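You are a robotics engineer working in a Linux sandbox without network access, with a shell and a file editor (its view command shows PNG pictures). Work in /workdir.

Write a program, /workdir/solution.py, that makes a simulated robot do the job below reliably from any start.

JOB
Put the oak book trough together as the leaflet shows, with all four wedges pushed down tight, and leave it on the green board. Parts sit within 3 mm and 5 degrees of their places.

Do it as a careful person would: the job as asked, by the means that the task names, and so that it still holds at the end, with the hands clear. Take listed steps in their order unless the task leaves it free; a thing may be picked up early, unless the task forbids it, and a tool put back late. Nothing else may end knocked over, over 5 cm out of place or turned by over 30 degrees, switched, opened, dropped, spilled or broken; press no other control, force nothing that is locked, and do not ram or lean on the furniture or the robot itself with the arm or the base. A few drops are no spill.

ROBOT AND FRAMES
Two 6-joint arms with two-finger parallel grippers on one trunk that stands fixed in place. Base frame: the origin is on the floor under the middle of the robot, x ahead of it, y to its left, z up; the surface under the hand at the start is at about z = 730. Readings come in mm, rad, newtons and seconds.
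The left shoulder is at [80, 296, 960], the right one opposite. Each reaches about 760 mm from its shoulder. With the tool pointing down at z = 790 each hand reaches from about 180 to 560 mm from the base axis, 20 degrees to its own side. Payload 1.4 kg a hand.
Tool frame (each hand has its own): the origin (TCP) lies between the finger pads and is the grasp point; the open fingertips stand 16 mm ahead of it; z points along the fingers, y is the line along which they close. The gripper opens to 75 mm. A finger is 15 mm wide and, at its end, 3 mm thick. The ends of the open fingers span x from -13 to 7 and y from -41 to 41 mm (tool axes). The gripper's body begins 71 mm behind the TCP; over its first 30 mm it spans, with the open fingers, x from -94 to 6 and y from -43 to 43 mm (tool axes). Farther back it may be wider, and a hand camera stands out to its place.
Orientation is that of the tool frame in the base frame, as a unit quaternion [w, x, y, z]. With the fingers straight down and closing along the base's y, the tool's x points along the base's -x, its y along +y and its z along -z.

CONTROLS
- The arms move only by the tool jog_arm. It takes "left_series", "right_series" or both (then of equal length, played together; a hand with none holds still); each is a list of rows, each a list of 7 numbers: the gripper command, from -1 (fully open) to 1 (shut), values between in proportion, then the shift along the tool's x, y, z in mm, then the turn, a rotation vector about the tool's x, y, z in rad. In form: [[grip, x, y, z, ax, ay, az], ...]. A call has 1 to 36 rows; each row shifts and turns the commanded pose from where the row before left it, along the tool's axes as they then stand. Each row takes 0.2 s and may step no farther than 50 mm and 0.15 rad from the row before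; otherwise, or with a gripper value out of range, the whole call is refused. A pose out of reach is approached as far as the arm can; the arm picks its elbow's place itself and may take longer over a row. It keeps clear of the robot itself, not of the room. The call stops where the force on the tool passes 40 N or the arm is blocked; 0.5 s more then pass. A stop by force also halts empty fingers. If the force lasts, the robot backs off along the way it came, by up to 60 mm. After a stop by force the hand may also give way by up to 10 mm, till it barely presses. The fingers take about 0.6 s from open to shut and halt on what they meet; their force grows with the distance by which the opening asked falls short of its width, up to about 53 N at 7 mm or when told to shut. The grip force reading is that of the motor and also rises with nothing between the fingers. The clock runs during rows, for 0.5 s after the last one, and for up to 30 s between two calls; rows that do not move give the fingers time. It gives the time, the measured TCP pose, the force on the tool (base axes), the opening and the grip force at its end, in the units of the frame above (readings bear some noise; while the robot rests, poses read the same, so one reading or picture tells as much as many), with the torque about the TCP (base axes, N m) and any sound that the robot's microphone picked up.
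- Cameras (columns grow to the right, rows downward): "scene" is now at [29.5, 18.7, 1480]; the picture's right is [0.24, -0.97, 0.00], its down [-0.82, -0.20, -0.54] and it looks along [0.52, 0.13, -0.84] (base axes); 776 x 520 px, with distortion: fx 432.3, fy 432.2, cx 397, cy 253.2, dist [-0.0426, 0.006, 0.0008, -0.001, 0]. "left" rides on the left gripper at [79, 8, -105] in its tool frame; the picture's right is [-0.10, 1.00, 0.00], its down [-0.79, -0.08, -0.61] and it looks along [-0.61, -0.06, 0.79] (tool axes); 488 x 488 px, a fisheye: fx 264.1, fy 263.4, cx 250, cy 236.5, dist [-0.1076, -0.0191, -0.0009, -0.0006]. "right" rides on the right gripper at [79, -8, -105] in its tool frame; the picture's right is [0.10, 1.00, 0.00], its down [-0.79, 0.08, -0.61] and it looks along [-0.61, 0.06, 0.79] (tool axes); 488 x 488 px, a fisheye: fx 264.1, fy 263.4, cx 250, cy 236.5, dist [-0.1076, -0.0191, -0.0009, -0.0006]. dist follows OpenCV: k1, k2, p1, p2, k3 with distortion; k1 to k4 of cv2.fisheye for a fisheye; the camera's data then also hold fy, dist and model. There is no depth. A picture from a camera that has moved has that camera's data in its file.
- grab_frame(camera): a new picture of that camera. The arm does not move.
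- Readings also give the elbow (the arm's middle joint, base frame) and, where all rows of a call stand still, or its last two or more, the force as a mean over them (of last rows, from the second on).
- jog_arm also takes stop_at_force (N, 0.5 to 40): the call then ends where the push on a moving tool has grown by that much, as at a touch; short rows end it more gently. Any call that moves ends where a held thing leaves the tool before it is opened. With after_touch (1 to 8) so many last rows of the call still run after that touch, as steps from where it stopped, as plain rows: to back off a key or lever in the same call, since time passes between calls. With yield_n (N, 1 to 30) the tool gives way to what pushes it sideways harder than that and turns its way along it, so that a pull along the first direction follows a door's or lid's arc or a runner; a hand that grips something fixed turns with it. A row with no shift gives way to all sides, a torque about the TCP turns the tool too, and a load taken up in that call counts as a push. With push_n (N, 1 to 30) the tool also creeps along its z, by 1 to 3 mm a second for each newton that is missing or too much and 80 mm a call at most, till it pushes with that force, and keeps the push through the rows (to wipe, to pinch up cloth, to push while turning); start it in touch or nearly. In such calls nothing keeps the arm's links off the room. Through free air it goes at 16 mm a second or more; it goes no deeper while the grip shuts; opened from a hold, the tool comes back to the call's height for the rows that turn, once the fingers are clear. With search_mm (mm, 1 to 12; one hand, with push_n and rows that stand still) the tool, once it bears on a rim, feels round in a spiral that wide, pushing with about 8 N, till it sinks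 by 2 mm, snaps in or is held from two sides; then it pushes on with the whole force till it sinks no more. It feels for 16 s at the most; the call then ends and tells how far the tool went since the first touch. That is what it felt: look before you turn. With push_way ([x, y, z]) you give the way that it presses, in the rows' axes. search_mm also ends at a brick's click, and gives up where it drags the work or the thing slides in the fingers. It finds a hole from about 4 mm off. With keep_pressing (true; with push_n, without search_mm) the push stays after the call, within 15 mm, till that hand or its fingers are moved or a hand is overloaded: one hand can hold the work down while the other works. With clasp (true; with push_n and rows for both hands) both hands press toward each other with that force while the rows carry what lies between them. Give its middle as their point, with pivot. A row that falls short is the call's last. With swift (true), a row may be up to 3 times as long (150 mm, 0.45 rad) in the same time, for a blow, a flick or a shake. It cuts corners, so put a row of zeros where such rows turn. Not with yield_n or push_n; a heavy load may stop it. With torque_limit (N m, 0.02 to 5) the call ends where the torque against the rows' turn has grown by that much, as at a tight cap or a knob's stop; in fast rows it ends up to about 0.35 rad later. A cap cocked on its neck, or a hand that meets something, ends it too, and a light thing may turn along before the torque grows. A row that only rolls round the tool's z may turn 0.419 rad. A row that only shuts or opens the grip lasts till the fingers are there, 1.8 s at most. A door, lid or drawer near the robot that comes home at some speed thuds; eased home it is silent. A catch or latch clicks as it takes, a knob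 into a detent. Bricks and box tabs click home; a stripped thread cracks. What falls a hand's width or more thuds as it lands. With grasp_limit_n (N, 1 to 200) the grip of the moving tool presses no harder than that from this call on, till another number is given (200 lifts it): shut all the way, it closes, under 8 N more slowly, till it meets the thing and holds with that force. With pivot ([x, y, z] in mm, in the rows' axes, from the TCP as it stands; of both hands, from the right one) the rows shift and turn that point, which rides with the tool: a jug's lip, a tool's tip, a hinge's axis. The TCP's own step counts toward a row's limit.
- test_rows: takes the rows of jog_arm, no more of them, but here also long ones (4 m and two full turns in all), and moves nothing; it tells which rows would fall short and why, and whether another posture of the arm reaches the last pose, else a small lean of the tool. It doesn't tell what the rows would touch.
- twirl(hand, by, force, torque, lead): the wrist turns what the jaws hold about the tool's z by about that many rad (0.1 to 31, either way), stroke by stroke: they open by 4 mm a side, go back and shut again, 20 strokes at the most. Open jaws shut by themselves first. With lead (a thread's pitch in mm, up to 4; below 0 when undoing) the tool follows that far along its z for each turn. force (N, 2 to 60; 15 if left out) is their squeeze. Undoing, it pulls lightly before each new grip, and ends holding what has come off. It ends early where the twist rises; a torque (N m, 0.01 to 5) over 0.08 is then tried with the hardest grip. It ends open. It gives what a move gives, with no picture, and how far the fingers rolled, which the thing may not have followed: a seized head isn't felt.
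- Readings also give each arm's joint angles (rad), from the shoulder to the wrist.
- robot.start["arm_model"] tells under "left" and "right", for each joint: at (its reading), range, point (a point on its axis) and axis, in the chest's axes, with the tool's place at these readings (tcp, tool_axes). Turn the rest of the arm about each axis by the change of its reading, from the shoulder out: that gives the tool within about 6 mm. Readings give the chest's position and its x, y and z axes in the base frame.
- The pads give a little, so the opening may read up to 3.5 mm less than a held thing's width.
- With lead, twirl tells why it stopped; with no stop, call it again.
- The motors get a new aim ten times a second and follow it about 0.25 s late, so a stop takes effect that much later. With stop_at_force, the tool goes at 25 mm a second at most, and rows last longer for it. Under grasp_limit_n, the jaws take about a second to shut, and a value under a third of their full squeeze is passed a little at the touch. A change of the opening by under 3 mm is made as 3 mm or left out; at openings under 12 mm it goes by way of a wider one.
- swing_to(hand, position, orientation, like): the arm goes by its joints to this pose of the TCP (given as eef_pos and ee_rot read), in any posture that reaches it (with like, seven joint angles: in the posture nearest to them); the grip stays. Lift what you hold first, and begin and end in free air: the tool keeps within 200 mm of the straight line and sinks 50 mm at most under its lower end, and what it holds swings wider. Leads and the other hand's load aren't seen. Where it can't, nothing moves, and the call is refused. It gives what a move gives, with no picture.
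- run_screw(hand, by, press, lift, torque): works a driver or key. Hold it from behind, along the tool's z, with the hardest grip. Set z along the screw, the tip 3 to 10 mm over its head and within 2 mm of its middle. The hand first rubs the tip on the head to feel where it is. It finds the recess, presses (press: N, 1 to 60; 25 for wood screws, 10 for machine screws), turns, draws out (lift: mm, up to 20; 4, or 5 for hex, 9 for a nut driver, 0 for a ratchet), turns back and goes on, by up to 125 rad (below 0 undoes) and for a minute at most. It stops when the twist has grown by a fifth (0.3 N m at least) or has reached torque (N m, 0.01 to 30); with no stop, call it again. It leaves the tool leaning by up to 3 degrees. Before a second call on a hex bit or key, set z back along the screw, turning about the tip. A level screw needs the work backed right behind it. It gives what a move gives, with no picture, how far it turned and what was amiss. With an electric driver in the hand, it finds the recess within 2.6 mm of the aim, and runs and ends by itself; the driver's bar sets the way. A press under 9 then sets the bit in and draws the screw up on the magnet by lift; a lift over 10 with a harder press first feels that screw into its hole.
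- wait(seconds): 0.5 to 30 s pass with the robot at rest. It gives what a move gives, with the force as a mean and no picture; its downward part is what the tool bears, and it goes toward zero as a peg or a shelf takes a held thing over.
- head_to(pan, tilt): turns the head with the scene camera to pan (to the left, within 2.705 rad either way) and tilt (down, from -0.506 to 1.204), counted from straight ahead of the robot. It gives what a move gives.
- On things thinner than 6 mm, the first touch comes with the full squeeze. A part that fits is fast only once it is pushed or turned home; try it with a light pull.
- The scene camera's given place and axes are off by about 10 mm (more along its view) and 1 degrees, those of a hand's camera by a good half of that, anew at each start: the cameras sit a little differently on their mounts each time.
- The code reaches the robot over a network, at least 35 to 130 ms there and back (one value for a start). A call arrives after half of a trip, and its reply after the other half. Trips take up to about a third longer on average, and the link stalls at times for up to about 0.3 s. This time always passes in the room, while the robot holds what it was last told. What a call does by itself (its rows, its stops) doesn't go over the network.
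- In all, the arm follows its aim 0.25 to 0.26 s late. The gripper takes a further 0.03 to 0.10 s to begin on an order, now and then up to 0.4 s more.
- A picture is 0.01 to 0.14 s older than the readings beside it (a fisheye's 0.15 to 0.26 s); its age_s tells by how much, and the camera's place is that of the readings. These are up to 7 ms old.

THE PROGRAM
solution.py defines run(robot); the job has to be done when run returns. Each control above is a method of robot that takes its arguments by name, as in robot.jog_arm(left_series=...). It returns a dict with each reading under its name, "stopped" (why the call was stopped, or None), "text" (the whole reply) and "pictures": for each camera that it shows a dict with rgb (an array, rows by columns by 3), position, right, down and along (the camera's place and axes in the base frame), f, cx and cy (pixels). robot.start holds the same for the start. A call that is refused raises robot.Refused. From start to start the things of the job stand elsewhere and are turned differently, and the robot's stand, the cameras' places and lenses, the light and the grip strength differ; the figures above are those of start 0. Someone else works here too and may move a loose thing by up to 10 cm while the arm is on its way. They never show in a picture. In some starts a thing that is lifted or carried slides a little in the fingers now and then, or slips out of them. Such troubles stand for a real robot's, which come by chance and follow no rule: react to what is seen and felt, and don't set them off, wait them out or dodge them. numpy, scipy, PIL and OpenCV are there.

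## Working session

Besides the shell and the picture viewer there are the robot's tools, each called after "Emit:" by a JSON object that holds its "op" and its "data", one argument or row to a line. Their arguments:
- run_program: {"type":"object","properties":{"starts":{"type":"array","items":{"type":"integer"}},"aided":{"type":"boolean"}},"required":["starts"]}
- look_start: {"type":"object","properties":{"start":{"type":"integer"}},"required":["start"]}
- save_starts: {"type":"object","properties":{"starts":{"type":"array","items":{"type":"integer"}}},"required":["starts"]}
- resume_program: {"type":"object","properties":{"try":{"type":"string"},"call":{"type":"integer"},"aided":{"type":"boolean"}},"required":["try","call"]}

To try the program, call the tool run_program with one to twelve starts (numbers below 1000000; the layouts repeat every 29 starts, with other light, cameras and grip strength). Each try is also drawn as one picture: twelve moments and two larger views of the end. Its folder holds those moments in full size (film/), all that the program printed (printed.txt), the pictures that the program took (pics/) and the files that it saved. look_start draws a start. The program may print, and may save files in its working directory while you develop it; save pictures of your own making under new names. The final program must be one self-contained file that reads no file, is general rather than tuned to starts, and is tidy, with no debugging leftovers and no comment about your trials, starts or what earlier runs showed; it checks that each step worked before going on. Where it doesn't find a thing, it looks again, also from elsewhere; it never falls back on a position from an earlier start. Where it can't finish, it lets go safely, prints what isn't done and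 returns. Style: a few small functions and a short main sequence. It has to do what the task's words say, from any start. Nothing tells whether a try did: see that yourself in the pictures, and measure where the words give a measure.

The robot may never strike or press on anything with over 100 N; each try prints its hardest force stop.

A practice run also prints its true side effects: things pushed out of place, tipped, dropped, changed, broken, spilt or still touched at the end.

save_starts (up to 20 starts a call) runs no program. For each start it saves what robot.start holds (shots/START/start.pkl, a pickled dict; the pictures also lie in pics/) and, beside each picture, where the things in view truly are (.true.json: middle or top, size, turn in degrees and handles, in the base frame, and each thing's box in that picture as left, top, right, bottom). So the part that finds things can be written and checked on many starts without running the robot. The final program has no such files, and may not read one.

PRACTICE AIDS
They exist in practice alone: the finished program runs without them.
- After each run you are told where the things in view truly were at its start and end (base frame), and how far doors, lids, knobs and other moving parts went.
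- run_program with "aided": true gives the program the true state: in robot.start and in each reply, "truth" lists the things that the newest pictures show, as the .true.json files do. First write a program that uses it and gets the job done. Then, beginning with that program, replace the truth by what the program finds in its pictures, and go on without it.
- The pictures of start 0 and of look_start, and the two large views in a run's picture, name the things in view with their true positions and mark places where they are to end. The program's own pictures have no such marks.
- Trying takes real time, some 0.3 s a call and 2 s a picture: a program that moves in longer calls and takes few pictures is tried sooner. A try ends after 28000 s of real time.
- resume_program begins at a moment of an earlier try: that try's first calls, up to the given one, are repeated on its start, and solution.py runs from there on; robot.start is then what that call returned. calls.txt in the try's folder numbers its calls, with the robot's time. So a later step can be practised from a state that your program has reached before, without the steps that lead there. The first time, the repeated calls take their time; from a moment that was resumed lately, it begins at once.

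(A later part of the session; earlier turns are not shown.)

```bash
cd /workdir/src; cat f_find.py g_move.py
```

```text
# ---------------------------------------------------------------- finding things with no first guess

LIES = {
    "shelf": [shift(z=9), shift(z=29) @ spin(Y, 90)],
    "rail": [shift(z=22), shift(z=9) @ spin(Y, 90)],
    "end": [np.eye(4), pose((0, 65, 9), X * np.pi / 2), pose((0, -65, 9), -X * np.pi / 2)],
    "block": [np.eye(4)],
    "wedge": [np.eye(4), pose((-32, 0, 3.8), Y * np.pi / 2), *(shift(0, 32 * s, 4.8) @ spin(X, 86.8 * s) for s in (1, -1))],
}
# Where to look, in the board's axes: on it, and beside it clear of its edge's shadow.
REGION = np.vstack([box(range(-160, 161, 4), range(-376, 377, 4), [0]),
                    *(box(range(-160, 161, 4), side * np.arange(400, 461, 4), [TABLE_Z - BOARD_Z]) for side in (1, -1))])


def flat(T):
    """The pose on the board under pose T, with the same heading."""
    return shift(*T[:2, 3], BOARD_Z) @ spin(Z, heading(T))


def plane_map(view, colour, centre, blockers):
    """How well each spot on the board's plane, 2 mm apart, shows a material; what is known to hide it counts as not."""
    corner = np.array([centre[0] - 400, centre[1] - 700, BOARD_Z])
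    spots = corner + 2.0 * np.stack([*np.mgrid[:400, :700], np.zeros((400, 700))], -1)
    pixels, inside = view.project(spots)
    like = (likeness(view.sample(pixels), colour) * inside).astype(np.float32)
    eye = view.camera.at
    for thing in blockers:
        for corners in thing.shape.pieces:
            points = apply(thing.T, corners)
            if points[:, 2].max() < eye[2] - 10:
                shadow = eye + (points - eye) * ((eye[2] - BOARD_Z) / (eye[2] - points[:, 2:]))
                cv2.fillConvexPoly(like, cv2.convexHull(((shadow - corner)[:, 1::-1] / 2).round().astype(np.int32)), 0)
    return cv2.GaussianBlur(like, (0, 0), 0.8), corner


def guesses(view, part, lie, like, corner, region):
    """The likeliest poses of a part that lies in the given way, by its outline in a plane map."""
    shape, eye = part.shape, view.camera.at
    some, middle = slice(None, None, max(1, len(shape.points) // 110)), apply(lie, shape.corners.mean(0))

    def at(points, values=like):
        shadow = eye[:2] + (points[..., :2] - eye[:2]) * ((eye[2] - BOARD_Z) / (eye[2] - points[..., 2:]))
        cells = ((shadow - corner[:2]) / 2 + 0.5).astype(int)
        return values[cells[..., 0].clip(0, like.shape[0] - 1), cells[..., 1].clip(0, like.shape[1] - 1)]
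    places = region + [0, 0, middle[2]]
    places = places[(at(places) > 0.5) & (at(places, cv2.blur(like, (61, 61))) < 0.85)]
    results, widest = [], 180 if part.name in ("end", "wedge") else 90
    for yaw in np.arange(-widest, widest, 600 / np.ptp(shape.corners, axis=0).max()):
        T = spin(Z, yaw) @ pose(-middle) @ lie
        likely = places[at(places[:, None] + 0.8 * apply(T, shape.corners[::2])).mean(1) > 0.6]
        points, a, b = apply(T, shape.points[some]), shape.side_a[some] @ T[:3, :3].T, shape.side_b[some] @ T[:3, :3].T
        outline = ((eye - likely) @ a.T > 0) != ((eye - likely) @ b.T > 0)
        edge = likely[:, None] + points
        score = ((at(edge - 2.5 * (a + b)) - at(edge + 3.5 * (a + b))) * outline).sum(1) / outline.sum(1)
        results += [(score[k], pose(likely[k]) @ T) for k in np.argsort(-score)[:20]]
    best = []
    for _, T in sorted(results, key=lambda r: -r[0])[:200]:
        if len(best) < 4 and all(np.abs(apply(T, shape.corners) - apply(B, shape.corners)).max() > 15 for B in best):
            best.append(T)
    return best


def search(bench, view, part):
    """Looks for a part where it was or in a seat close by, then round there, then all over. Gives whether it was found."""
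    others = [p for p in bench.parts if p not in part.family()]
    known = [p for p in others if p.found > 0.6 or (p in bench.wedges and p.parent in others and p.parent.found > 0.6)] + bench.blockers()
    before, small, region = part.T, part in bench.wedges, apply(bench.board.T, REGION)
    seats = [host.T @ seat @ shift(z=up) for host, seat in bench.seats(part) if small for up in (0, 15)]
    free = [T for T in seats if T[2, 3] > BOARD_Z and all(norm(w.at - T[:3, 3]) > 25 for w in bench.wedges if w in known)]

    def within(mm):
        yield from [before] + [T for T in free if norm((T - before)[:2, 3]) < mm]
        if mm > 45:
            like, corner = plane_map(view, "drab" if small else part.shape.colour, bench.board.at, known)
            for lie in [inv(flat(before)) @ before] if part in bench.bars and part.children else LIES[part.name]:
                yield from guesses(view, part, lie, like, corner, region[norm(region - before[:3, 3], axis=1) < mm])
    part.rest()
    for mm, least in ((45, 0.65 if small and part in bench.joints else 0.88), (170, 0.76), (np.inf, 0.85 if small else 0.7)):
        part.found = best_fit([view], [part], part, within(mm), 3, known + part.family()[1:], [(6, 4, 3, 2, 2)], enough=0.9)
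        if part.found > least:
            part.place(part.T @ spin(Z, 180 * (small and abs(heading(inv(before) @ part.T)) > 90)))
            return True
    part.place(before)
    part.found = 0
    return False


def rejoin(bench):
    """Works out from where the parts are which of them are joined."""
    bench.joints = {}
    for part in bench.parts:
        for host, seat in bench.seats(part):
            _, low, high = PLAY["slot" if part in bench.wedges else "loose"]
            off = misfit(part, host.T @ seat, PIVOTS[part.name])
            if np.abs(off - off.clip(low, high)).max() < 5:
                bench.joints[part] = host, seat
    bench.tight = [w for w in bench.tight if bench.host(w) in bench.bars]
    bench.relink()


def find_board(bench, view):
    like, corner = plane_map(view, "green", (480, 0), [])
    results = []
    for yaw in range(-30, 31, 2):
        stencil = np.zeros((360, 480), np.float32)
        for grow, value in ((25, -1), (0, 1)):
            corners = apply(spin(Z, yaw), box((-165 - grow, 165 + grow), (-380 - grow, 380 + grow), [0]))
            cv2.fillConvexPoly(stencil, cv2.convexHull((corners[:, 1::-1] / 2 + (240, 180)).astype(np.int32)), value)
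        score = cv2.filter2D(like, -1, stencil, borderType=cv2.BORDER_CONSTANT) / (stencil > 0).sum()
        cell = np.unravel_index(score.argmax(), score.shape)
        results.append((score.max(), pose(corner + 2 * np.r_[cell, 0]) @ spin(Z, yaw)))
    score, T = max(results, key=lambda r: r[0])
    bench.board.place(T)
    bench.board.rest()
    freedom = {bench.board: bench.board.freedom(20), bench.head: bench.head.freedom(20)}
    return score > 0.4 and fit([view], [bench.board], freedom, bench.blockers(), (16,) + FINE) > 0.5


def locate_hand(bench, hand):
    """Finds how the camera sits on the gripper from the fingers in its picture, then the hand's true pose from the board and the parts."""
    view = bench.view(hand.camera)
    seeds = [hand.T @ pose(off) @ inv(hand.T) @ hand.camera.T for off in (0 * X, 7 * X, -7 * X, 7 * Z, -7 * Z, 6 * Y, -6 * Y)]
    if best_fit([view], list(hand.fingers.values()), hand.camera, seeds, 1, [hand.palm], enough=0.92) < 0.6:
        return False
    seeds = [moved(hand.T, np.r_[0, 0, 0, 0.07 * axis]) for axis in (0 * Y, Y, -Y, X, -X, Z, -Z)]
    if best_fit([view], [bench.board] + bench.parts, hand, seeds, 2.5, bench.blockers()) < 0.6:
        return False
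    hand.learn(True)
    return True


# ---------------------------------------------------------------- moving about

# Room that is left to the leaflet behind the board and to other things beside it, in the board's axes.
SURROUNDS = Shape([box((190, 600), (-900, 900), (0, 280)), box((100, 600), (-900, -515), (0, 220))], pitch=50)
# The robot's trunk and shoulders, which it will not take its hands near.
TRUNK = Shape([box((-200, 172), (-412, 412), (600, 868))] + [box((-20, 140), (y - 70, y + 70), (600, 985)) for y in (300, -300)], pitch=50)
DETOURS = sorted(box((0, -50, -120), (0, 45, 110), (0, 30, 70, 120, 190)), key=norm)


def clearance(bench, hand, T, opening=None, skip=(), alone=False):
    """The smallest gap (mm) between anything else and the hand with what it carries, at tool pose T."""
    centres, radii = hand.balls(T, hand.opening if opening is None else opening)
    as_read = links(hand.side, joints_for(hand.side, inv(hand.base) @ T)[0] - hand.offsets)[-1]
    gaps = [(TRUNK.distance(apply(as_read @ inv(T), centres)) - radii).min() - 3]
    parts = [p for p in bench.parts if p not in skip]
    gaps.append((centres[:, 2] - np.where(radii > 0, radii, -12)).min() - BOARD_Z)
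    carried = [p for p in parts if p in hand.family()]
    for part in carried:
        points = apply(T @ inv(hand.T) @ part.T, part.shape.points[::7])
        centres, radii = np.vstack([centres, points]), np.r_[radii, 0.025 * norm(points - T[:3, 3], axis=1)]
        gaps.append(points[:, 2].min() + 12 - BOARD_Z)
    gaps.append((SURROUNDS.distance(apply(inv(bench.board.T), centres)) - radii).min())
    gaps += [(p.shape.distance(apply(inv(p.T), centres)) - radii).min() for p in parts if p not in carried]
    if not alone:
        theirs, their_radii = hand.other.balls(hand.other.T, hand.other.opening)
        gaps.append((cdist(centres, theirs) - radii[:, None] - their_radii).min() - 5)
    return min(gaps)


def ease(bench, hand, poses, opening=None, skip=()):
    """Ratings of the hand's reach and room at these poses: 1 or more is ample, below 0 it cannot be there."""
    yield from (hand.joints(T)[1] / 0.25 for T in poses)
    yield from (clearance(bench, hand, T, opening, skip, True) / 10 for T in poses)


def choose(options, ratings):
    """The first of the options whose ratings are all ample, else the one whose worst is best; and that rating."""
    best = None, -np.inf
    for option in options:
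        worst = 1
        for rating in ratings(option):
            worst = min(worst, rating)
            if worst < best[1] + 0.05:
                break
        else:
            best = option, worst
            if worst > 0.95:
                break
    return best


def detours(hand, T):
    """Joint angles at pose T and round it: nearer to the robot, out to the hand's own side and higher up."""
    around = [hand.joints(pose(offset * (1, hand.sign, 1)) @ T)[0] for offset in DETOURS]
    return around[:1] + [q.clip(LOW + (0.1, 0.1, 0.62, 0.1, 0.1, 0.1), HIGH - 0.1) for q in around[1:]]


def over_board(bench, hand, q):
    """A rating that is low for a load at the board's front edge or beyond: if it fell there, it would be out of reach."""
    return 0.3 if hand.load and (inv(bench.board.T) @ hand.pose_at(q))[0, 3] < -135 else 1


def leg(hand, start, end):
    """Joint angles from one posture to another, a row's step apart."""
    change = gap(hand.pose_at(start), hand.pose_at(end))
    count = int(max(norm(change[:3]) / 25, norm(change[3:]) / 0.11, np.abs(end - start).max() / 0.1) + 0.99)
    return list(np.linspace(start, end, count + 1)[1:])


def travel(bench, hand, goal):
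    """Takes the hand to a pose by the shortest way that is free."""
    ends = [(P[:3, 3], clearance(bench, hand, P)) for P in (hand.T, goal)]
    if hand.joints(goal)[1] < 0 or ends[1][1] < -12:
        raise Trouble(f"the {hand.name} cannot reach its place")
    least = min(5, *(room for _, room in ends)) - 3
    stops = detours(hand, hand.T) + detours(hand, goal)
    places, last = np.array([hand.pose_at(q)[:3, 3] for q in stops]), len(DETOURS)

    def rate(i, j):
        yield over_board(bench, hand, stops[j]) if j % last else 1
        path = [stops[i]] + leg(hand, stops[i], stops[j])
        halves = [q for a, b in zip(path, path[1:]) for q in ((a + b) / 2, b)]
        for P in map(hand.pose_at, halves[2::5] + halves):
            wanted = min(20, *(room + 0.3 * norm(P[:3, 3] - at) - 2 for at, room in ends))
            yield (clearance(bench, hand, P) - least) / (wanted - least)
    worst = functools.cache(lambda i, j: min(rate(i, j), default=1))
    routes = sorted(([0, i, last + j, last] for i in range(last) for j in range(last)), key=lambda r: norm(np.diff(places[r], axis=0), axis=1).sum())
    route, rating = choose(routes, lambda r: itertools.chain([worst(*r[:2]), worst(*r[2:])], rate(*r[1:3])))
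    if rating < 0:
        raise Trouble(f"the {hand.name} has no free way")
    hand.follow([q for i, j in zip(route, route[1:]) for q in leg(hand, stops[i], stops[j])] or [hand.q])


def make_way(bench, hand, goal, onward=None):
    """Moves the hand aside, or on toward its next place, where the other hand with its load would come too near it at that goal."""
    other, now = hand.other, hand.other.T

    def ratings(q):
        for T in (goal, now):
            other.place(T)
            room = clearance(bench, hand, hand.pose_at(q))
            other.place(now)
            yield room / 15
    if min(ratings(hand.q)) < 1:
        stops = detours(hand, hand.T) if onward is None else sum(zip(detours(hand, onward), detours(hand, hand.T)), ())
        stop, _ = choose(stops, lambda q: itertools.chain([over_board(bench, hand, q)], ratings(q)))
        travel(bench, hand, hand.pose_at(stop))


def park(bench, hand):
    travel(bench, hand, shift(290, 440 * hand.sign, 1000) @ tool(-45 * hand.sign, 25))


def viewpoints(bench):
    """Pictures of the board: from the head, then from each empty hand held over it."""
    yield bench.view(bench.head.camera)
    for y, hand in itertools.product((200, 0), bench.hands):
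        if not hand.load:
            places = [bench.board.T @ shift(x, hand.sign * (y - nearer), 190) @ tool(0, -10) for nearer in (0, 70, -70, -140, 140) for x in (0, -60, -120)]
            place, rating = choose(places, lambda T: ease(bench, hand, [T]))
            if rating > 0.3:
                travel(bench, hand, place)
                bench.look(hand)
                yield bench.views[0]
                park(bench, hand)


def find_again(bench, clear_view=True):
    """Finds the lost parts and, with a clear view, any others that are not where they were thought to be."""
    for view in viewpoints(bench):
        bench.relink()
        loose = [p for p in bench.parts if p.lineage()[-1] in bench.parts]
        loose.sort(key=lambda p: len(p.lineage()))
        fit([view], loose, {p: p.freedom(2) for p in loose}, bench.blockers() + [p for p in bench.parts if p not in loose], FINE[2:])
        doubted = [p for p in loose if p in bench.lost or (p.found < 0.75 and p.in_view > 25 and clear_view and not view.fisheye)]
        doubted.sort(key=lambda p: (len(p.lineage()), -p.found))
        for part in doubted:
            part.found = 0
        bench.lost = [p for p in doubted if not search(bench, view, p)]
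        if not bench.lost:
            return rejoin(bench)
    raise Trouble(f"the {bench.lost[0].name} was not found")


def survey(bench):
    """Finds the board, the parts and the hands."""
    for hand in bench.hands:
        hand.glide(shift(z=1000 - hand.at[2]) @ hand.T, 25)
        bench.board.place(shift(450, 50, BOARD_Z))
        park(bench, hand)
    for pan, tilt in ((None, None), (0, 1.0), (0.4, 1.0), (-0.4, 1.0)):
        if tilt:
            bench.robot.head_to(pan=pan, tilt=tilt)
            bench.head.place(camera_pose(bench.robot.grab_frame(camera="scene")["pictures"]["scene"]))
        view = bench.view(bench.head.camera)
        if find_board(bench, view):
            break
    else:
        raise Trouble("the green board was not found")
    bench.lost = [p for p in (*bench.bars, *bench.ends, bench.block) if not search(bench, view, p)]
    things = [bench.board] + bench.parts
    fit([view], things, {t: t.freedom(2) for t in things} | {bench.head: bench.head.freedom(20)}, bench.blockers(), FINE[2:])
    for hand in bench.hands:
        for yaw in (45, 25, 60):
            if locate_hand(bench, hand):
                break
            travel(bench, hand, shift(310, 380 * hand.sign, 980) @ tool(-yaw * hand.sign, 10))
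        else:
            raise Trouble(f"the {hand.name}'s camera does not make out the board")
    if bench.lost:
        find_again(bench)
    bench.ends.sort(key=lambda end: -end.at[1])
```

```bash
cd /workdir/src; cat h_grip.py i_join.py
```

```text
# ---------------------------------------------------------------- taking, carrying and letting go

# Each part's width between fingers that close along its x, y or z, and the room left on either side as they come and go.
WIDTHS = {"shelf": (58, 0, 18), "rail": (18, 0, 44), "end": (0, 18, 0), "block": (0, 44, 0), "wedge": (7.6, 12.3, WEDGE_LENGTH)}
ROOM = {"shelf": 8.5, "rail": 11, "end": 14, "block": 12, "wedge": 10}
WEDGE_OPENING = WIDTHS["wedge"][0] + 2 * ROOM["wedge"]
# An upright wedge is held low down to hand it over, and by its head to drive it on the left (1) or right (-1).
LOW_GRASP = shift(0, -7, 42.5) @ tool(-90, -45)
HEAD_GRASP = {side: shift(0, 11 * side, 66) @ tool(-90 * side, 45) for side in (1, -1)}


def width_at(part, grasp):
    return WIDTHS[part.name][np.abs(grasp[:3, 1]).argmax()]


def opening_for(part, grasp):
    return width_at(part, grasp) + 2 * ROOM[part.name]


def grasps(hand, part):
    """Tool poses, in the part's axes, in which the hand can hold it as it lies."""
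    up = part.T[2, :3]
    if part.name == "end":
        return [shift(-18, 0, 98) @ tool(0, pitch) for pitch in (35, 20, 50)] * bool(up[2] > 0.7)
    if part.name == "block":
        return [shift(-55, 0, 24) @ tool(0, pitch) for pitch in (30, 15, 45)]
    if part.name == "wedge":
        return [spin(Z, turn) @ LOW_GRASP for turn in (0, 180)] if up[2] > 0.7 else pinches(part, 22, (0, 180), (0, 20, -20))
    return straddles(hand, part, {"left": (0, -25), "right": (-25, -50)}[hand.side], (28, 40, 15))


def straddles(hand, bar, places, pitches):
    """Grasps across a bar at these places along it, with the hand leaning to its own side."""
    lying = spin(Y, 0 if bar.T[2, 2] > 0.7 else -90)
    return [lying @ shift(0, y, 9) @ tool(-90 * hand.sign, pitch) for y in places for pitch in pitches]


def pinches(wedge, along, yaws, pitches):
    """Grasps with the fingertips on a wedge that lies flat, so far from its tip; at yaw 0 they close across it."""
    up = wedge.T[2, :3]
    across = np.cross(up, Z) / norm(np.cross(up, Z))
    lying = pose((0, 0, along), np.column_stack([np.cross(across, up), across, up]))
    return [lying @ shift(z=abs(pitch) / 9) @ tool(yaw, pitch) @ shift(z=-12.5) for pitch in pitches for yaw in yaws]


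def rough_grasps(hand, part):
    """Grasps that will do to move a part elsewhere."""
    if part.name in BODY:
        return straddles(hand, part, (0, 25, -25, 50, -50), (28, 40, 15, 43, 0))
    if part.name != "wedge":
        return grasps(hand, part)
    if part.T[2, 2] > 0.7:
        return [shift(z=50) @ tool(yaw, pitch) for pitch in (0, 30, -30, 55, -55) for yaw in (0, 90, 180, 270)]
    return [g for along, yaws in ((32, (0, 180, 90, 270)), (12, (0, 180)), (52, (0, 180))) for g in pinches(part, along, yaws, (0, 25, -25, 42, -42))]


def backed(part, T, mm):
    """Tool pose T, drawn back from a part. From a bar it goes straight up, which keeps the camera off an end that stands by."""
    return shift(z=mm) @ T if part.name in BODY else T @ shift(z=-mm)


def best_grasp(bench, hand, part, T, options=None):
    """The easiest grasp on the part, were it at pose T, and its rating."""
    def ratings(grasp):
        return ease(bench, hand, [backed(part, T @ grasp, mm) for mm in (0, 30, 65)], opening_for(part, grasp), part.family())
    return choose(options or grasps(hand, part), ratings)


def off_by(hand, T):
    miss = gap(hand.T, T)
    return norm(np.r_[miss[:3], 50 * miss[3:]])


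def gauge(bench, wedge):
    """Finds in the last picture how deep a wedge sits in its slot. Mainly its two ends show that, so each depth is tried."""
    bar, seat = bench.joints[wedge]
    others = [p for p in bench.parts if p is not wedge] + bench.blockers()

    def hits_less_misses(T):
        wedge.place(T)
        fit(bench.views, [wedge], {wedge: wedge.freedom()}, others, FINE[-2:])
        return (2 * wedge.found - 1) * wedge.in_view
    depths = np.arange(TIGHT[bar.name] + 1.5, 8, -1.5)
    hits_less_misses(max((bar.T @ slot_of(bar.name, np.sign(seat[1, 3]), depth) for depth in depths), key=hits_less_misses))


def come_near(bench, hand, part, grasp):
    """Brings the open hand in front of its grasp on a part, and makes sure of the part from there.

    From afar a hand arrives a good way off, most of all the first time, and a loose part may have been moved.
    So the hand first stops where it has room for both."""
    before, front, room = part.T, inv(part.T) @ backed(part, part.T @ grasp, 65), 14 if hand.width else 40
    top = 0 if part.parent else corners_of(bench, part, part.T)[:, 2].max() + 16
    stops = map(hand.pose_at, detours(hand, part.T @ front))
    first, _ = choose(stops, lambda T: np.divide([T[2, 3] - top, clearance(bench, hand, T)], room))
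    for k in range(4):
        travel(bench, hand, part.T @ front if k else first)
        hand.set_opening(opening_for(part, grasp))
        bench.look(hand)
        if part in bench.wedges and bench.host(part) in bench.bars:
            gauge(bench, part)
        elif part.found < 0.75 and not part.parent:
            search(bench, bench.views[0], part)
        if norm(gap(before, part.T)[3:]) > 0.6:
            raise Trouble(f"the {part.name} lies otherwise than it did")
        if part.found > 0.5 and off_by(hand, part.T @ front) < 22:
            return
    raise Trouble(f"the {part.name} is not where it was", part)


def take(bench, hand, part, grasp):
    """Closes the hand on a part; `grasp` is the tool's pose in the part's axes."""
    come_near(bench, hand, part, grasp)
    within = 1 if part.name == "wedge" else 1.6
    for back in (25, 0, 0, 0):
        goal, seen_at = backed(part, part.T @ grasp, back), part.at
        if off_by(hand, goal) < 1.5 * within:
            break
        if off_by(hand, goal) > 12:
            hand.glide(backed(part, goal, 4), 12 if back else 4)
        hand.settle(goal, 3 if back else within)
        bench.look(hand)
        if norm(part.at - seen_at) > 12 or (part.found < 0.5 and (back or part not in bench.wedges)):
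            raise Trouble(f"the {part.name} has moved", part)
        if not back and off_by(hand, part.T @ grasp) > 11:
            raise Trouble(f"the {hand.name} does not get round the {part.name}")
    hand.set_opening(0)
    hand.width = width_at(part, grasp)
    if abs(hand.opening + 1 - hand.width) > 3:
        raise Trouble(f"the {hand.name} missed the {part.name}", None if part in bench.joints else part)
    if part is bench.block and not part.handled:
        bench.block_home = flat(part.T)
    hand.load, hand.hold, hand.standing, hand.firm, part.handled = part, apply(inv(part.T), hand.at), True, False, True
    bench.relink()


def carry_to(hand, T):
    """The tool pose that brings the hand's load to pose T."""
    return T @ inv(hand.load.T) @ hand.T


def has_dropped(hand):
    return hand.load and hand.opening < hand.width - 4.5


def check_hold(hand):
    """Makes sure that the hand still has its load. A hold that has gone bad is told once: it still serves to put the load down."""
    part = hand.load
    if has_dropped(hand):
        raise Trouble(f"the {hand.name} has lost the {part.name}", part)
    if hand.hold is None or hand.firm:
        return
    if share_found(part.family())[0] < 0.4 or (part.name == "end" and norm(apply(part.T, hand.hold) - hand.at) > 14):
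        hand.hold = None
        raise Trouble(f"the {part.name} has slid in the {hand.name}", part)


def lift(bench, hand, mm):
    hand.standing = False
    hand.glide(shift(z=mm) @ hand.T, 8)
    bench.look(hand)
    check_hold(hand)


def release(bench, hand):
    """Opens the hand and draws it back."""
    part, hand.load = hand.load, None
    hand.follow([hand.q])
    hand.set_opening(hand.width + 2 * ROOM[part.name])
    bench.relink()
    hand.glide(backed(part, hand.T, 45))
    bench.look(hand)


def corners_of(bench, part, T):
    """The corners of a part and of what hangs on it, were it at pose T."""
    return np.vstack([apply(T @ inv(part.T) @ p.T, p.shape.corners) for p in part.family() if p in bench.parts])


def resting(bench, part, T):
    """Pose T, tipped about its x axis till a bar that sticks out of it touches the board too."""
    if bench.shelf not in part.family()[1:] or bench.ends[1] in part.family():
        return T
    edge = T @ shift(y=-END_HALF)
    _, y, z = apply(inv(edge), corners_of(bench, part, T)).T
    return edge @ pose(turn=X * np.min(z[y < -100] / -y[y < -100])) @ inv(edge) @ T


def on_board(bench, points):
    return (np.abs(apply(inv(bench.board.T), points)[:, :2]) < (162, 375)).all()


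def spots(bench, part, yaws):
    """Places on the board for a part: where it is, then the others from the nearest on."""
    places = [bench.board.T @ shift(x, y) @ spin(Z, yaw) for x in range(-90, 91, 15) for y in range(-340, 261, 20) for yaw in yaws]
    places.sort(key=lambda T: norm(T[:2, 3] - part.at[:2]) + 3 * abs(heading(inv(flat(part.T)) @ T)))
    return [T for T in [flat(part.T)] + places if on_board(bench, corners_of(bench, part, T))]


def stand(bench, hand, T):
    """Sets the load on the board at pose T and keeps hold of it."""
    if not hand.standing or norm(hand.load.at - T[:3, 3]) > 5:
        if hand.standing:
            lift(bench, hand, 8)
        travel(bench, hand, shift(z=7) @ carry_to(hand, T))
        bench.look(hand)
        check_hold(hand)
        hand.glide(shift(z=1) @ carry_to(hand, T), 3)
        hand.standing = True
    hand.glide(carry_to(hand, T), 3)
    bench.look(hand)


def put_down(bench, hand, T):
    stand(bench, hand, T)
    if bench.shelf in hand.load.family()[1:]:
        stand(bench, hand, resting(bench, hand.load, flat(hand.load.T)))
    release(bench, hand)


def room_round(part, T, others):
    """How near a part with what hangs on it would come to the others, were it at pose T."""
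    points = np.vstack([apply(T @ inv(part.T) @ p.T, p.shape.points[::7]) for p in part.family()])
    return min(p.shape.distance(apply(inv(p.T), points)).min() for p in others)


def handiest(bench, hands, part):
    """The easiest rough grasp on a part by any of these hands, its rating and that hand."""
    return max(((*best_grasp(bench, hand, part, part.T, rough_grasps(hand, part)), hand) for hand in hands), key=lambda way: way[1])


def relocate(bench, mover, grasp, part, suits):
    """The mover takes a part to the nearest place that `suits` rates well."""
    if mover.load:
        set_aside(bench, mover)
    lie = inv(flat(part.T)) @ part.T
    take(bench, mover, part, grasp)

    def ratings(T):
        yield from ease(bench, mover, [carry_to(mover, T)], mover.opening + 17)
        yield suits(T)
    yaws = range(0, 360, 45) if part in bench.wedges else (0, -12, -24)
    put_down(bench, mover, choose([T @ lie for T in spots(bench, part, yaws)], ratings)[0])
    park(bench, mover)


def make_room(bench, part):
    """Moves the nearest of the part's neighbours away, of those that stand free."""
    free = [p for p in (*bench.bars, *bench.ends, bench.block) if p not in bench.joints and p.lineage()[-1] in bench.parts]
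    gaps = {p: room_round(part, part.T, p.lineage()[-1].family()) for p in free if p is not part}
    for neighbour in sorted((p for p in gaps if gaps[p] < 60 and bench.ends[1] not in p.lineage()[-1].children), key=gaps.get):
        grasp, rating, mover = handiest(bench, bench.hands, neighbour)
        if rating > -0.3:
            return relocate(bench, mover, grasp, neighbour, lambda T: room_round(neighbour, T, [part]) / 80)


def fetch(bench, hand, part):
    """Takes a part. Where the hand cannot get at it well, it is first put in a better place."""
    if hand.load is part:
        return
    if hand.load:
        set_aside(bench, hand)
    grasp, rating = best_grasp(bench, hand, part, part.T)
    if rating < 0.4 and part not in bench.joints and part is not bench.host(bench.shelf):
        rough, better, mover = handiest(bench, (hand.other, hand), part)
        if better > max(rating + 0.2, -0.3):
            relocate(bench, mover, rough, part, lambda T: 1.3 * best_grasp(bench, hand, part, T)[1])
            grasp, rating = best_grasp(bench, hand, part, part.T)
    if rating < -0.3:
        make_room(bench, part)
        raise Trouble(f"the {hand.name} cannot get at the {part.name}", part)
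    take(bench, hand, part, grasp)


def set_aside(bench, hand):
    """Puts the hand's load down on the nearest free place; a wedge well away from the rest, as it may topple."""
    part, small = hand.load, hand.load in bench.wedges

    def ratings(T):
        if small:
            yield room_round(part, T, set(bench.parts) - {part}) / 65
        yield from ease(bench, hand, [backed(part, carry_to(hand, T), mm) for mm in (0, 45)], hand.opening + 20)
    if not hand.standing:
        lie = min(LIES[part.name], key=lambda L: max((L @ inv(part.T) @ hand.T)[2, 2], -0.55))
        places = [resting(bench, part, T @ lie) for T in spots(bench, part, range(0, 360, 45) if small else (0, -20, 20))]
        stand(bench, hand, choose(places, ratings)[0])
    if bench.shelf in part.family()[1:]:
        stand(bench, hand, resting(bench, part, flat(part.T)))
    release(bench, hand)


# ---------------------------------------------------------------- tenons into mortises

# How far off a nose may be as it is led in, and at first (mm, degrees).
TENON_AIM, WEDGE_AIM, ROUGH_AIM = np.array([(0.9, 1.1, 0.9, 1.8, 1.2, 1.8), (0.6, 1.2, 0.8, 2.2, 1.8, 1.8), (3, 3, 3, 1.3, 1.3, 1.3)])
# Where a tenon is aimed in one attempt after the other: across the board's length and square to that (mm).
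ASIDES = np.array([(0, 0), (0, 0), (-1.4, 0), (0, 1.6), (1.4, 0), (0, -1.6)])


def feed(bench, hands, target, nose, aside, slide=None):
    """Tries to lead the nose of the first hand's load into its hole while the second holds against it; gives whether it is in.

    `target(depth)` is the load's pose that many mm in. A miss along `slide` has to be taken out by force."""
    hand, part = hands[0], hands[0].load
    axis, within, eyes = (-Z, WEDGE_AIM, hands) if part in bench.wedges else (Y, TENON_AIM, (*hands, bench.head))
    off, strain, waiting = pose(aside[0] * X + aside[1] * np.cross(X, axis)), 0, within + np.r_[2 * np.abs(axis), 0, 0, 0]

    def aim(depth, within, tries):
        hand.settle(carry_to(hand, target(depth) @ off), within, apply(part.T, nose), part.T[:3, :3], tries)

    def miss_at(depth, off):
        bench.look(*eyes)
        check_hold(hand)
        miss = misfit(part, target(depth) @ off, nose)
        if norm(miss[:3]) > 45:
            raise Trouble(f"the hole for the {part.name} is not where it was")
        return miss
    for k in range(6):
        miss = miss_at(-3, off)
        if (np.abs(miss) < waiting).all():
            break
        if norm(miss[:3]) > 12:
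            hand.glide(carry_to(hand, target(-8)), 4)
        if slide is None:
            aim(-3, ROUGH_AIM, 3)
        elif k:
            strain -= 0.25 * np.clip(miss[:3] @ slide, -3, 3)
            brace(hands, apply(part.T, nose), strain * part.T[:3, :3] @ slide)
            glide({h: h.T for h in hands}, 12)
        aim(-3, 0.8 * waiting, 6)
    lead = hand.lead.copy()  # what is learnt in contact does not hold in free air
    aim(3.5, within, 5)
    hand.lead = lead
    for newtons in (2, 3.5, 5):
        push(hands, apply(part.T, nose), newtons * part.T[:3, :3] @ axis, 2.2 if part in bench.wedges else 1.5)
        miss = miss_at(0, np.eye(4))[:3]
        depth, beside = miss @ axis, np.abs(miss - axis * (miss @ axis))
        if not 0 < depth < 3.5 or (beside > 2.5 * within[:3]).any():
            break
    let_up(hands)
    if depth > 3.5 and norm(beside) < 9:
        return True
    aim(-6, ROUGH_AIM, 3)
    return False


def tipped(T, degrees):
    """An end at pose T, tipped about the outer edge of its feet."""
    return T @ shift(y=END_HALF) @ spin(X, degrees) @ shift(y=-END_HALF)


def bring_together(bench, part):
    """With the part in the right hand and the left end in the left, takes both to where they can be joined and wedged."""
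    (left, right), end = bench.hands, bench.ends[0]
    work = [p for p in bench.parts if p in end.family()]

    def held(T):
        return tipped(T, -4) if part.name == "end" else resting(bench, end, T)

    def approach(T):
        way = [(0, ENTRY + y) for y in (18, -54, 40, 0, -18, -36)] + [(50, ENTRY + 40), (100, ENTRY + 40)] * (part.name == "rail")
        return [carry_to(right, held(T) @ seat_of(part.name) @ shift(-x, -y)) for x, y in way]

    def ratings(T):
        yield 1 if on_board(bench, apply(T @ seat_of(part.name), part.shape.corners)) else -1
        if part.name == "end":
            for hand, kind in itertools.product(bench.hands, MORTISE):
                yield from ease(bench, hand, wedge_poses(T @ seat_of(kind), kind, hand.sign)[hand is left:], WEDGE_OPENING, work + [part])
        else:
            poses = wedge_poses(T @ spin(X, 6) @ seat_of(part.name), part.name, 1)
            yield from (max(r, 0.6) for r in ease(bench, left, poses, WEDGE_OPENING, work + [part]))
        yield from ease(bench, right, approach(T), skip=work)
        yield from ease(bench, left, [carry_to(left, held(T))], skip=[part])
    site, rating = choose(spots(bench, end, (0, -10, 10, -20)), ratings)
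    if rating < 0:
        raise Trouble(f"there is no room to put the {part.name} on")
    make_way(bench, right, carry_to(left, held(site)), approach(site)[2])
    stand(bench, left, held(site))
    travel(bench, right, approach(flat(end.T))[0])


def start_bar(bench, bar):
    """Starts the shelf's or the rail's tenon in the left end. At the touch, the shoulder's play lets it stray to the back."""
    def target(depth):
        return bench.ends[0].T @ seat_of(bar.name) @ shift(y=depth - ENTRY)
    if not any(feed(bench, bench.hands[::-1], target, (0, TIP, 0), aside - (0.7, 0)) for aside in ASIDES):
        raise Trouble(f"the {bar.name} does not enter")


def level(bench):
    """The left hand tips the left end till the bars' free tips stand a little higher than in the finished trough."""
    left, end = bench.left, bench.ends[0]
    for _ in range(5):
        bench.look(*bench.hands, bench.head)
        low = min(apply(bar.T, (0, -TIP, 0))[2] - BOARD_Z - MORTISE[bar.name][1] for bar in bench.bars)
        if 6 < low < 17:
            return
        tilt = np.degrees(end.T[2, 1] + (low - 11) / 283)
        left.settle(carry_to(left, tipped(flat(end.T), tilt)), (2.5, 2.5, 2.5, 0.5, 0.5, 0.5), end.at, tries=4)


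def stray(bar, end):
    """How far beyond its play a tenon that has entered seems to lie from the middle of its mortise: an error of seeing."""
    off = apply(inv(end.T) @ bar.T, (0, sunk(bar, end, -1) / 2 - TIP, 0))[[0, 2]] - MORTISE[bar.name]
    return (off - off.clip(-0.6, 0.6)).clip(-1.5, 1.5)


def start_end(bench, end):
    """Starts the right end on both tenons: held aslant, it takes up the one that hangs lower first."""
    host, asides = bench.ends[0], {bar: itertools.cycle(ASIDES @ [(1.1, -1.1), (1, 1)]) for bar in bench.bars}

    def slanted(depth):
        lead = -10 if len(out) == 2 else np.clip(8 - depth, 0, 13)
        mouth = pose(apply(bar.T, (0, depth - TIP, 0)), host.T[:3, :3])
        return mouth @ pose(turn=np.cross(way, Y) * lead / (way @ way)) @ shift(-x, -END_HALF, -z)
    for _ in range(9):
        out = [bar for bar in bench.bars if sunk(bar, end, -1) < 3]
        if not out:
            return
        if len(out) == 2:
            level(bench)
        bar = min(out, key=lambda b: misfit(b, host.T @ seat_of(b.name), (0, -TIP, 0))[2])
        other, (x, z) = bench.bars[bar is bench.shelf], MORTISE[bar.name]
        way = seat_of(other.name)[:3, 3] - seat_of(bar.name)[:3, 3]
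        aside, slide = (next(asides[bar]), None) if other in out else (next(asides[bar]) - stray(other, end), way / norm(way))
        feed(bench, bench.hands[::-1], slanted, (x, END_HALF, z), aside, slide)
    raise Trouble("the right end does not take up both tenons")


def shortfall(bench, part):
    """How far a bar or the right end is from its shoulders."""
    if part in bench.bars:
        return ENTRY - sunk(part, bench.ends[0], 1)
    return ENTRY - min(sunk(bar, part, -1) for bar in bench.bars)


def press_home(bench, part):
    """Both hands slide the part up to its shoulders, pressing against each other as hard as it takes."""
    (left, right), end = bench.hands, bench.ends[0]
    site, tilt = flat(end.T), np.degrees(end.T[2, 1])
    x, z = MORTISE.get(part.name, (12, 72))
    newtons, short, right.standing = 1.5, shortfall(bench, part), False
    for _ in range(14):
        wanted = max(short - 12, -3)
        T = tipped(site, tilt * max(wanted, 0) / ENTRY) if part.name == "end" else resting(bench, end, site)
        brace((right, left), apply(end.T, (x, -END_HALF, z)), newtons * T[:3, 1])
        glide({left: carry_to(left, T), right: carry_to(right, T @ seat_of(part.name) @ shift(y=-wanted))}, 4)
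        bench.look(left, right)
        check_hold(right)
        before, short = short, shortfall(bench, part)
        if short < 0.8 or (short < 3 and before - short < 0.4 and newtons > 4.5):
            break
        newtons = np.clip(newtons + np.clip((short - wanted) / 4, -1, 2), 1, 12)
    right.standing = part.name == "end"
    let_up(bench.hands)
    bench.look(left, right)


def join(bench, part):
    """Puts the shelf, the rail or the right end onto what the left hand holds by the left end."""
    (left, right), end = bench.hands, bench.ends[0]
    fetch(bench, right, part)
    if part not in bench.joints and right.standing:
        lift(bench, right, 8 if part.name == "end" else 25)
    fetch(bench, left, end)
    if part not in bench.joints:
        bring_together(bench, part)
        try:
            (start_bar if part in bench.bars else start_end)(bench, part)
        except Trouble:
            let_up(bench.hands)
            right.glide(carry_to(right, part.T @ shift(y=-30)), 5)
            raise
        bench.joints[part] = bench.seats(part)[0]
    press_home(bench, part)
    release(bench, right)
    if part.name == "end":
        bench.tight.clear()
        release(bench, left)
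```

```bash
cd /workdir/src; cat j_wedge.py z_main.py; grep -n "PRINT" ../runs/045_start170/log.txt | head; 
```

```text
# ---------------------------------------------------------------- wedges

# How a wedge is aimed in one attempt after the other: to the back and away from the end (mm), and with how much more lean (degrees).
WEDGE_ASIDES = [(-0.5, 0, 0), (-1.4, 0, 2), (-0.5, -1.5, 6), (0.7, 0, 2), (-0.5, 1.6, 4), (-1.8, -1.5, 6)]


def wedge_poses(T, kind, side):
    """The tool poses that it takes to wedge a bar that lies at pose T."""
    tight = T @ slot_of(kind, side) @ HEAD_GRASP[side]
    return [T @ slot_of(kind, side, -30) @ shift(y=25 * side) @ HEAD_GRASP[side], tight, tight @ shift(z=-65)]


def move_block(bench, T):
    fetch(bench, bench.right, bench.block)
    put_down(bench, bench.right, T)


def draw_wedge(bench):
    """The right hand draws the nearest wedge from the block; it first turns the block its way where it has to."""
    right, block = bench.right, bench.block
    wedges = sorted((w for w in bench.wedges if bench.host(w) is block), key=lambda w: w.at[0])
    holds = [LOW_GRASP if side > 0 else HEAD_GRASP[side] for side in (1, -1) for bar in bench.bars if not bench.wedge_in(bar, side)]

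    def ratings(T):
        for wedge, grasp in zip(wedges, holds):
            P = T @ inv(block.T) @ wedge.T @ grasp
            yield from ease(bench, right, [P, P @ shift(z=-65), shift(z=40) @ P], WEDGE_OPENING, block.family())
    if min(ratings(block.T)) < 0.5:
        fetch(bench, right, block)
        place, _ = choose(spots(bench, block, (-8, -16, -24, -35, 0)),
                          lambda T: itertools.chain(ratings(T), ease(bench, right, [carry_to(right, T) @ shift(z=-back) for back in (0, 33)], 68)))
        move_block(bench, place)
    take(bench, right, wedges[0], holds[0])
    del bench.joints[wedges[0]]
    lift(bench, right, 40)


def lay_by(bench, bar):
    """The left hand lays the work down where it can get at the bar's left slot."""
    left, end = bench.left, bench.ends[0]

    def ratings(T):
        return ease(bench, left, wedge_poses(T @ inv(end.T) @ bar.T, bar.name, 1), WEDGE_OPENING, end.lineage()[-1].family())
    if left.load is end or min(ratings(end.T)) < 0.2:
        fetch(bench, left, end)
        place, _ = choose(spots(bench, end, (0, 10, 20)), lambda T: itertools.chain(
            (1.5 * r for r in ratings(resting(bench, end, T))), ease(bench, left, [carry_to(left, resting(bench, end, T))])))
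        put_down(bench, left, place)


def hand_over(bench, giver, taker):
    """The taker gets the wedge by its head, from whichever side the giver leaves free."""
    wedge, grasp = giver.load, HEAD_GRASP[taker.sign]
    holds = [spin(Z, turn) @ inv(wedge.T) @ giver.T for turn in (0, 180)]
    turns = [spin(Z, yaw) @ spin(axis, lean) for lean in (0, 35, -35, 70, -70) for axis in (X, Y)[not lean:] for yaw in (0, 20, -20, 50, -50, 90, -90)]
    places = [(bench.board.T @ shift(x, y, z) @ turn, hold) for turn in turns for z in (70, 110, 160)
              for hold in holds if hold[:3, 2] @ grasp[:3, 2] < 0.4
              for x in (-40, 0, -80, 40, -130) for y in (-100, -60, -140, -20, -180, 20, 60, -220)]

    def ratings(option):
        T, hold = option
        yield from ease(bench, giver, [T @ hold, T @ hold @ shift(z=-45)])
        yield from ease(bench, taker, [T @ grasp, T @ grasp @ shift(z=-65)], WEDGE_OPENING, [wedge])
    best, rating = choose(places, ratings)
    if rating < 0:
        raise Trouble("the wedge cannot be handed over as it is held", wedge)
    place, hold = best
    wedge.place(giver.T @ inv(hold))
    make_way(bench, taker, place @ hold)
    travel(bench, giver, place @ hold)
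    bench.look(giver)
    check_hold(giver)
    take(bench, taker, wedge, grasp)
    taker.standing = False
    release(bench, giver)


def pick_up(bench, hand, wedge):
    """The hand takes a loose wedge by its head if that stands on its tip within reach; else the other hand fetches it."""
    head = HEAD_GRASP[hand.sign]
    grasp, rating = best_grasp(bench, hand, wedge, wedge.T, [head, spin(Z, 180) @ head])
    if wedge.T[2, 2] > 0.7 and rating > 0.2:
        wedge.place(wedge.T @ grasp @ inv(head))
        take(bench, hand, wedge, head)
    else:
        hand = hand.other
        fetch(bench, hand, wedge)
    lift(bench, hand, 40)


def supply_wedge(bench, hand, bar):
    """Gets a wedge into the hand, held by its head: one that is already loose, else one from the block."""
    if hand.load in bench.wedges and off_by(hand, hand.load.T @ HEAD_GRASP[hand.sign]) > 15:
        set_aside(bench, hand)
    loose = [w for w in bench.wedges if w not in bench.joints]
    if not loose:
        draw_wedge(bench)
    if hand is bench.left and hand.load not in bench.wedges:
        lay_by(bench, bar)
    if not any(h.load in bench.wedges for h in bench.hands):
        pick_up(bench, hand, loose[0])
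    if hand.load not in bench.wedges:
        hand_over(bench, hand.other, hand)


def in_slot(bench, bar, side, depth):
    """The pose of a wedge that is so far down the bar's slot on that side."""
    return bar.T @ slot_of(bar.name, side, depth, ENTRY - sunk(bar, bench.ends[side < 0], side))


def start_wedge(bench, hand, bar):
    """Starts the wedge that the hand holds into the bar's slot on its side."""
    side = hand.sign

    def target(depth, lean=0):
        return in_slot(bench, bar, side, depth) @ spin(X, -lean * side)
    make_way(bench, hand.other, carry_to(hand, target(-20)))
    travel(bench, hand, carry_to(hand, target(-30) @ shift(y=25 * side)))
    hand.firm = False
    bench.look(hand)
    check_hold(hand)
    hand.firm = True  # against the dark slot the wedge shows badly, so this last free view of it has to do
    hand.glide(carry_to(hand, target(-10) @ shift(y=4 * side)), 6)
    if not any(feed(bench, [hand], functools.partial(target, lean=lean), (0, 0, 0), (back, out * side)) for back, out, lean in WEDGE_ASIDES):
        hand.glide(carry_to(hand, target(-25)), 5)
        raise Trouble("the wedge does not enter")
    bench.joints[hand.load] = bar, slot_of(bar.name, side)


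def drive(bench, hand, bar, forces):
    """Leads the held wedge down the outer side of its slot, then pushes it ever harder till it bears. Gives whether it does.

    The push goes a little toward the trough, so as not to tip that. A wedge that a bar is to hang on gets the full force."""
    wedge, side, hand.firm = hand.load, hand.sign, True
    for k, newtons in enumerate(forces):
        axes = flat(bar.T)[:3, :3]
        if bench.height(wedge) > 8:
            if k:
                hand.glide(shift(z=4) @ hand.T)
            brace([hand], wedge.at, axes @ (0, 0.8 * side, -1.5))
            depths = TIGHT[bar.name] - np.arange(0, bench.height(wedge), 3)[::-1]
            hand.follow([hand.joints(carry_to(hand, in_slot(bench, bar, side, depth)))[0] for depth in depths])
            let_up([hand])
        push([hand], apply(wedge.T, (0, 0, 58)), newtons * axes @ (0, -0.14 * side, -1))
        bench.look(hand)
        check_hold(hand)
        if bench.height(wedge) < 0.6 and (bench.ends[1] in bench.joints or newtons > 10):
            break
    return bench.height(wedge) < 1.2


def fasten(bench, hand, bar):
    """Wedges the bar tight on the hand's side. A wedge that sticks in its slot is let go, to be taken afresh."""
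    wedge, forces = bench.wedge_in(bar, hand.sign), (4, 8, 13, 18)
    if wedge is None:
        supply_wedge(bench, hand, bar)
        start_wedge(bench, hand, bar)
        forces = forces[:-1]
    elif bench.height(wedge) < 1.2 and min(ease(bench, hand, wedge_poses(bar.T, bar.name, hand.sign)[1:], WEDGE_OPENING, bench.parts)) < 0.1:
        return bench.tight.append(wedge)  # out of reach by now, but seen to be down
    else:
        if hand.load:
            set_aside(bench, hand)
        take(bench, hand, wedge, HEAD_GRASP[hand.sign])
    if drive(bench, hand, bar, forces):
        bench.tight.append(hand.load)
    release(bench, hand)


# ---------------------------------------------------------------- the job


def open_steps(bench):
    """What is still to do, in the leaflet's order: words, function and arguments."""
    (left, right), (shelf, rail), right_end = bench.hands, bench.bars, bench.ends[1]
    order = [(shelf, None), (shelf, left), (rail, None), (rail, left), (right_end, None), (shelf, right), (rail, right)]
    if right_end in bench.joints:  # the left wedges work loose while the bars hang on them, so they get a second push
        order.sort(key=lambda step: step[1] is left)
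    for part, hand in order:
        wedged = bench.wedge_in(part, 1) if part in bench.bars else any(bench.wedge_in(bar, -1) for bar in bench.bars)
        if hand and bench.wedge_in(part, hand.sign) not in bench.tight:
            yield f"wedging the {part.name} on the {hand.side}", fasten, hand, part
        elif not hand and (part not in bench.joints or (shortfall(bench, part) > 4 and not wedged)):
            yield f"putting the {part.name} on", join, part
    home = bench.block_home
    if home is not None and (norm(bench.block.at - home[:3, 3]) > 25 or abs(heading(inv(home) @ bench.block.T)) > 18):
        yield "putting the wedge block back", move_block, home


def get_clear(bench, hand, keep=False):
    """Takes a hand away from the work. It keeps what it holds only if told to, and only in free air."""
    part = hand.load
    let_up(bench.hands)
    if has_dropped(hand):
        hand.load = None
        bench.lost.append(part)
        if part not in bench.joints:
            T = resting(bench, part, flat(part.T)) if part.name == "end" else part.T
            part.place(shift(z=BOARD_Z - corners_of(bench, part, T)[:, 2].min()) @ T)
        bench.relink()
    if hand.load in bench.joints:
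        release(bench, hand)
    elif hand.load and (hand.standing or not keep):
        set_aside(bench, hand)
    elif not hand.load and clearance(bench, hand, hand.T) < 25:
        hand.set_opening(hand.opening + 14)
        hand.glide(hand.T @ shift(z=-40))
    park(bench, hand)


def recover(bench, afresh):
    """Clears the view and finds again what is not where it was thought to be; if it can, before a load is put down near that."""
    for hand in sorted(bench.hands, key=lambda h: bool(h.load) and not has_dropped(h)):
        hand.lead = FIRST_LEAD.copy()
        keep = not afresh and hand.load in bench.wedges and hand.load not in bench.lost
        if hand.load and not hand.other.load and not has_dropped(hand) and not hand.standing and set(bench.lost) - {hand.load}:
            with contextlib.suppress(Trouble):
                find_again(bench, clear_view=False)
        get_clear(bench, hand, keep)
    find_again(bench)


def assemble(bench):
    """Does the open steps one after the other, and takes stock after any trouble."""
    tries, troubled = collections.Counter(), False
    while steps := list(open_steps(bench)):
        words, step, *arguments = steps[0]
        tries[words] += 1
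        if tries[words] > 8:
            raise Trouble(f"{words} fails again and again")
        try:
            if troubled:
                recover(bench, tries[words] > 3)
                troubled = False
                tries[words] -= 1
            else:
                step(bench, *arguments)
        except Trouble as trouble:
            print(f"While {words}: {trouble}")
            bench.lost += [trouble.part] * bool(trouble.part)
            troubled = True


def run(robot):
    bench = Bench(robot)
    try:
        survey(bench)
        assemble(bench)
    except (Trouble, robot.Refused) as trouble:
        print("Stopped:", trouble)
    for hand in (bench.right, bench.left):
        try:
            get_clear(bench, hand)
        except (Trouble, robot.Refused):
            hand.set_opening(75)
    print("Not done: " + "; ".join(words) if (words := [s[0] for s in open_steps(bench)]) else "The trough is together and wedged.")
573:PRINT While wedging the rail on the left: the wedge has moved
600:PRINT While wedging the rail on the left: the wedge was not found
627:PRINT While wedging the rail on the left: the wedge was not found
654:PRINT While wedging the rail on the left: the wedge was not found
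681:PRINT While wedging the rail on the left: the wedge was not found
708:PRINT While wedging the rail on the left: the wedge was not found
709:PRINT Stopped: wedging the rail on the left fails again and again
712:PRINT Not done: wedging the rail on the left; putting the wedge block back
```

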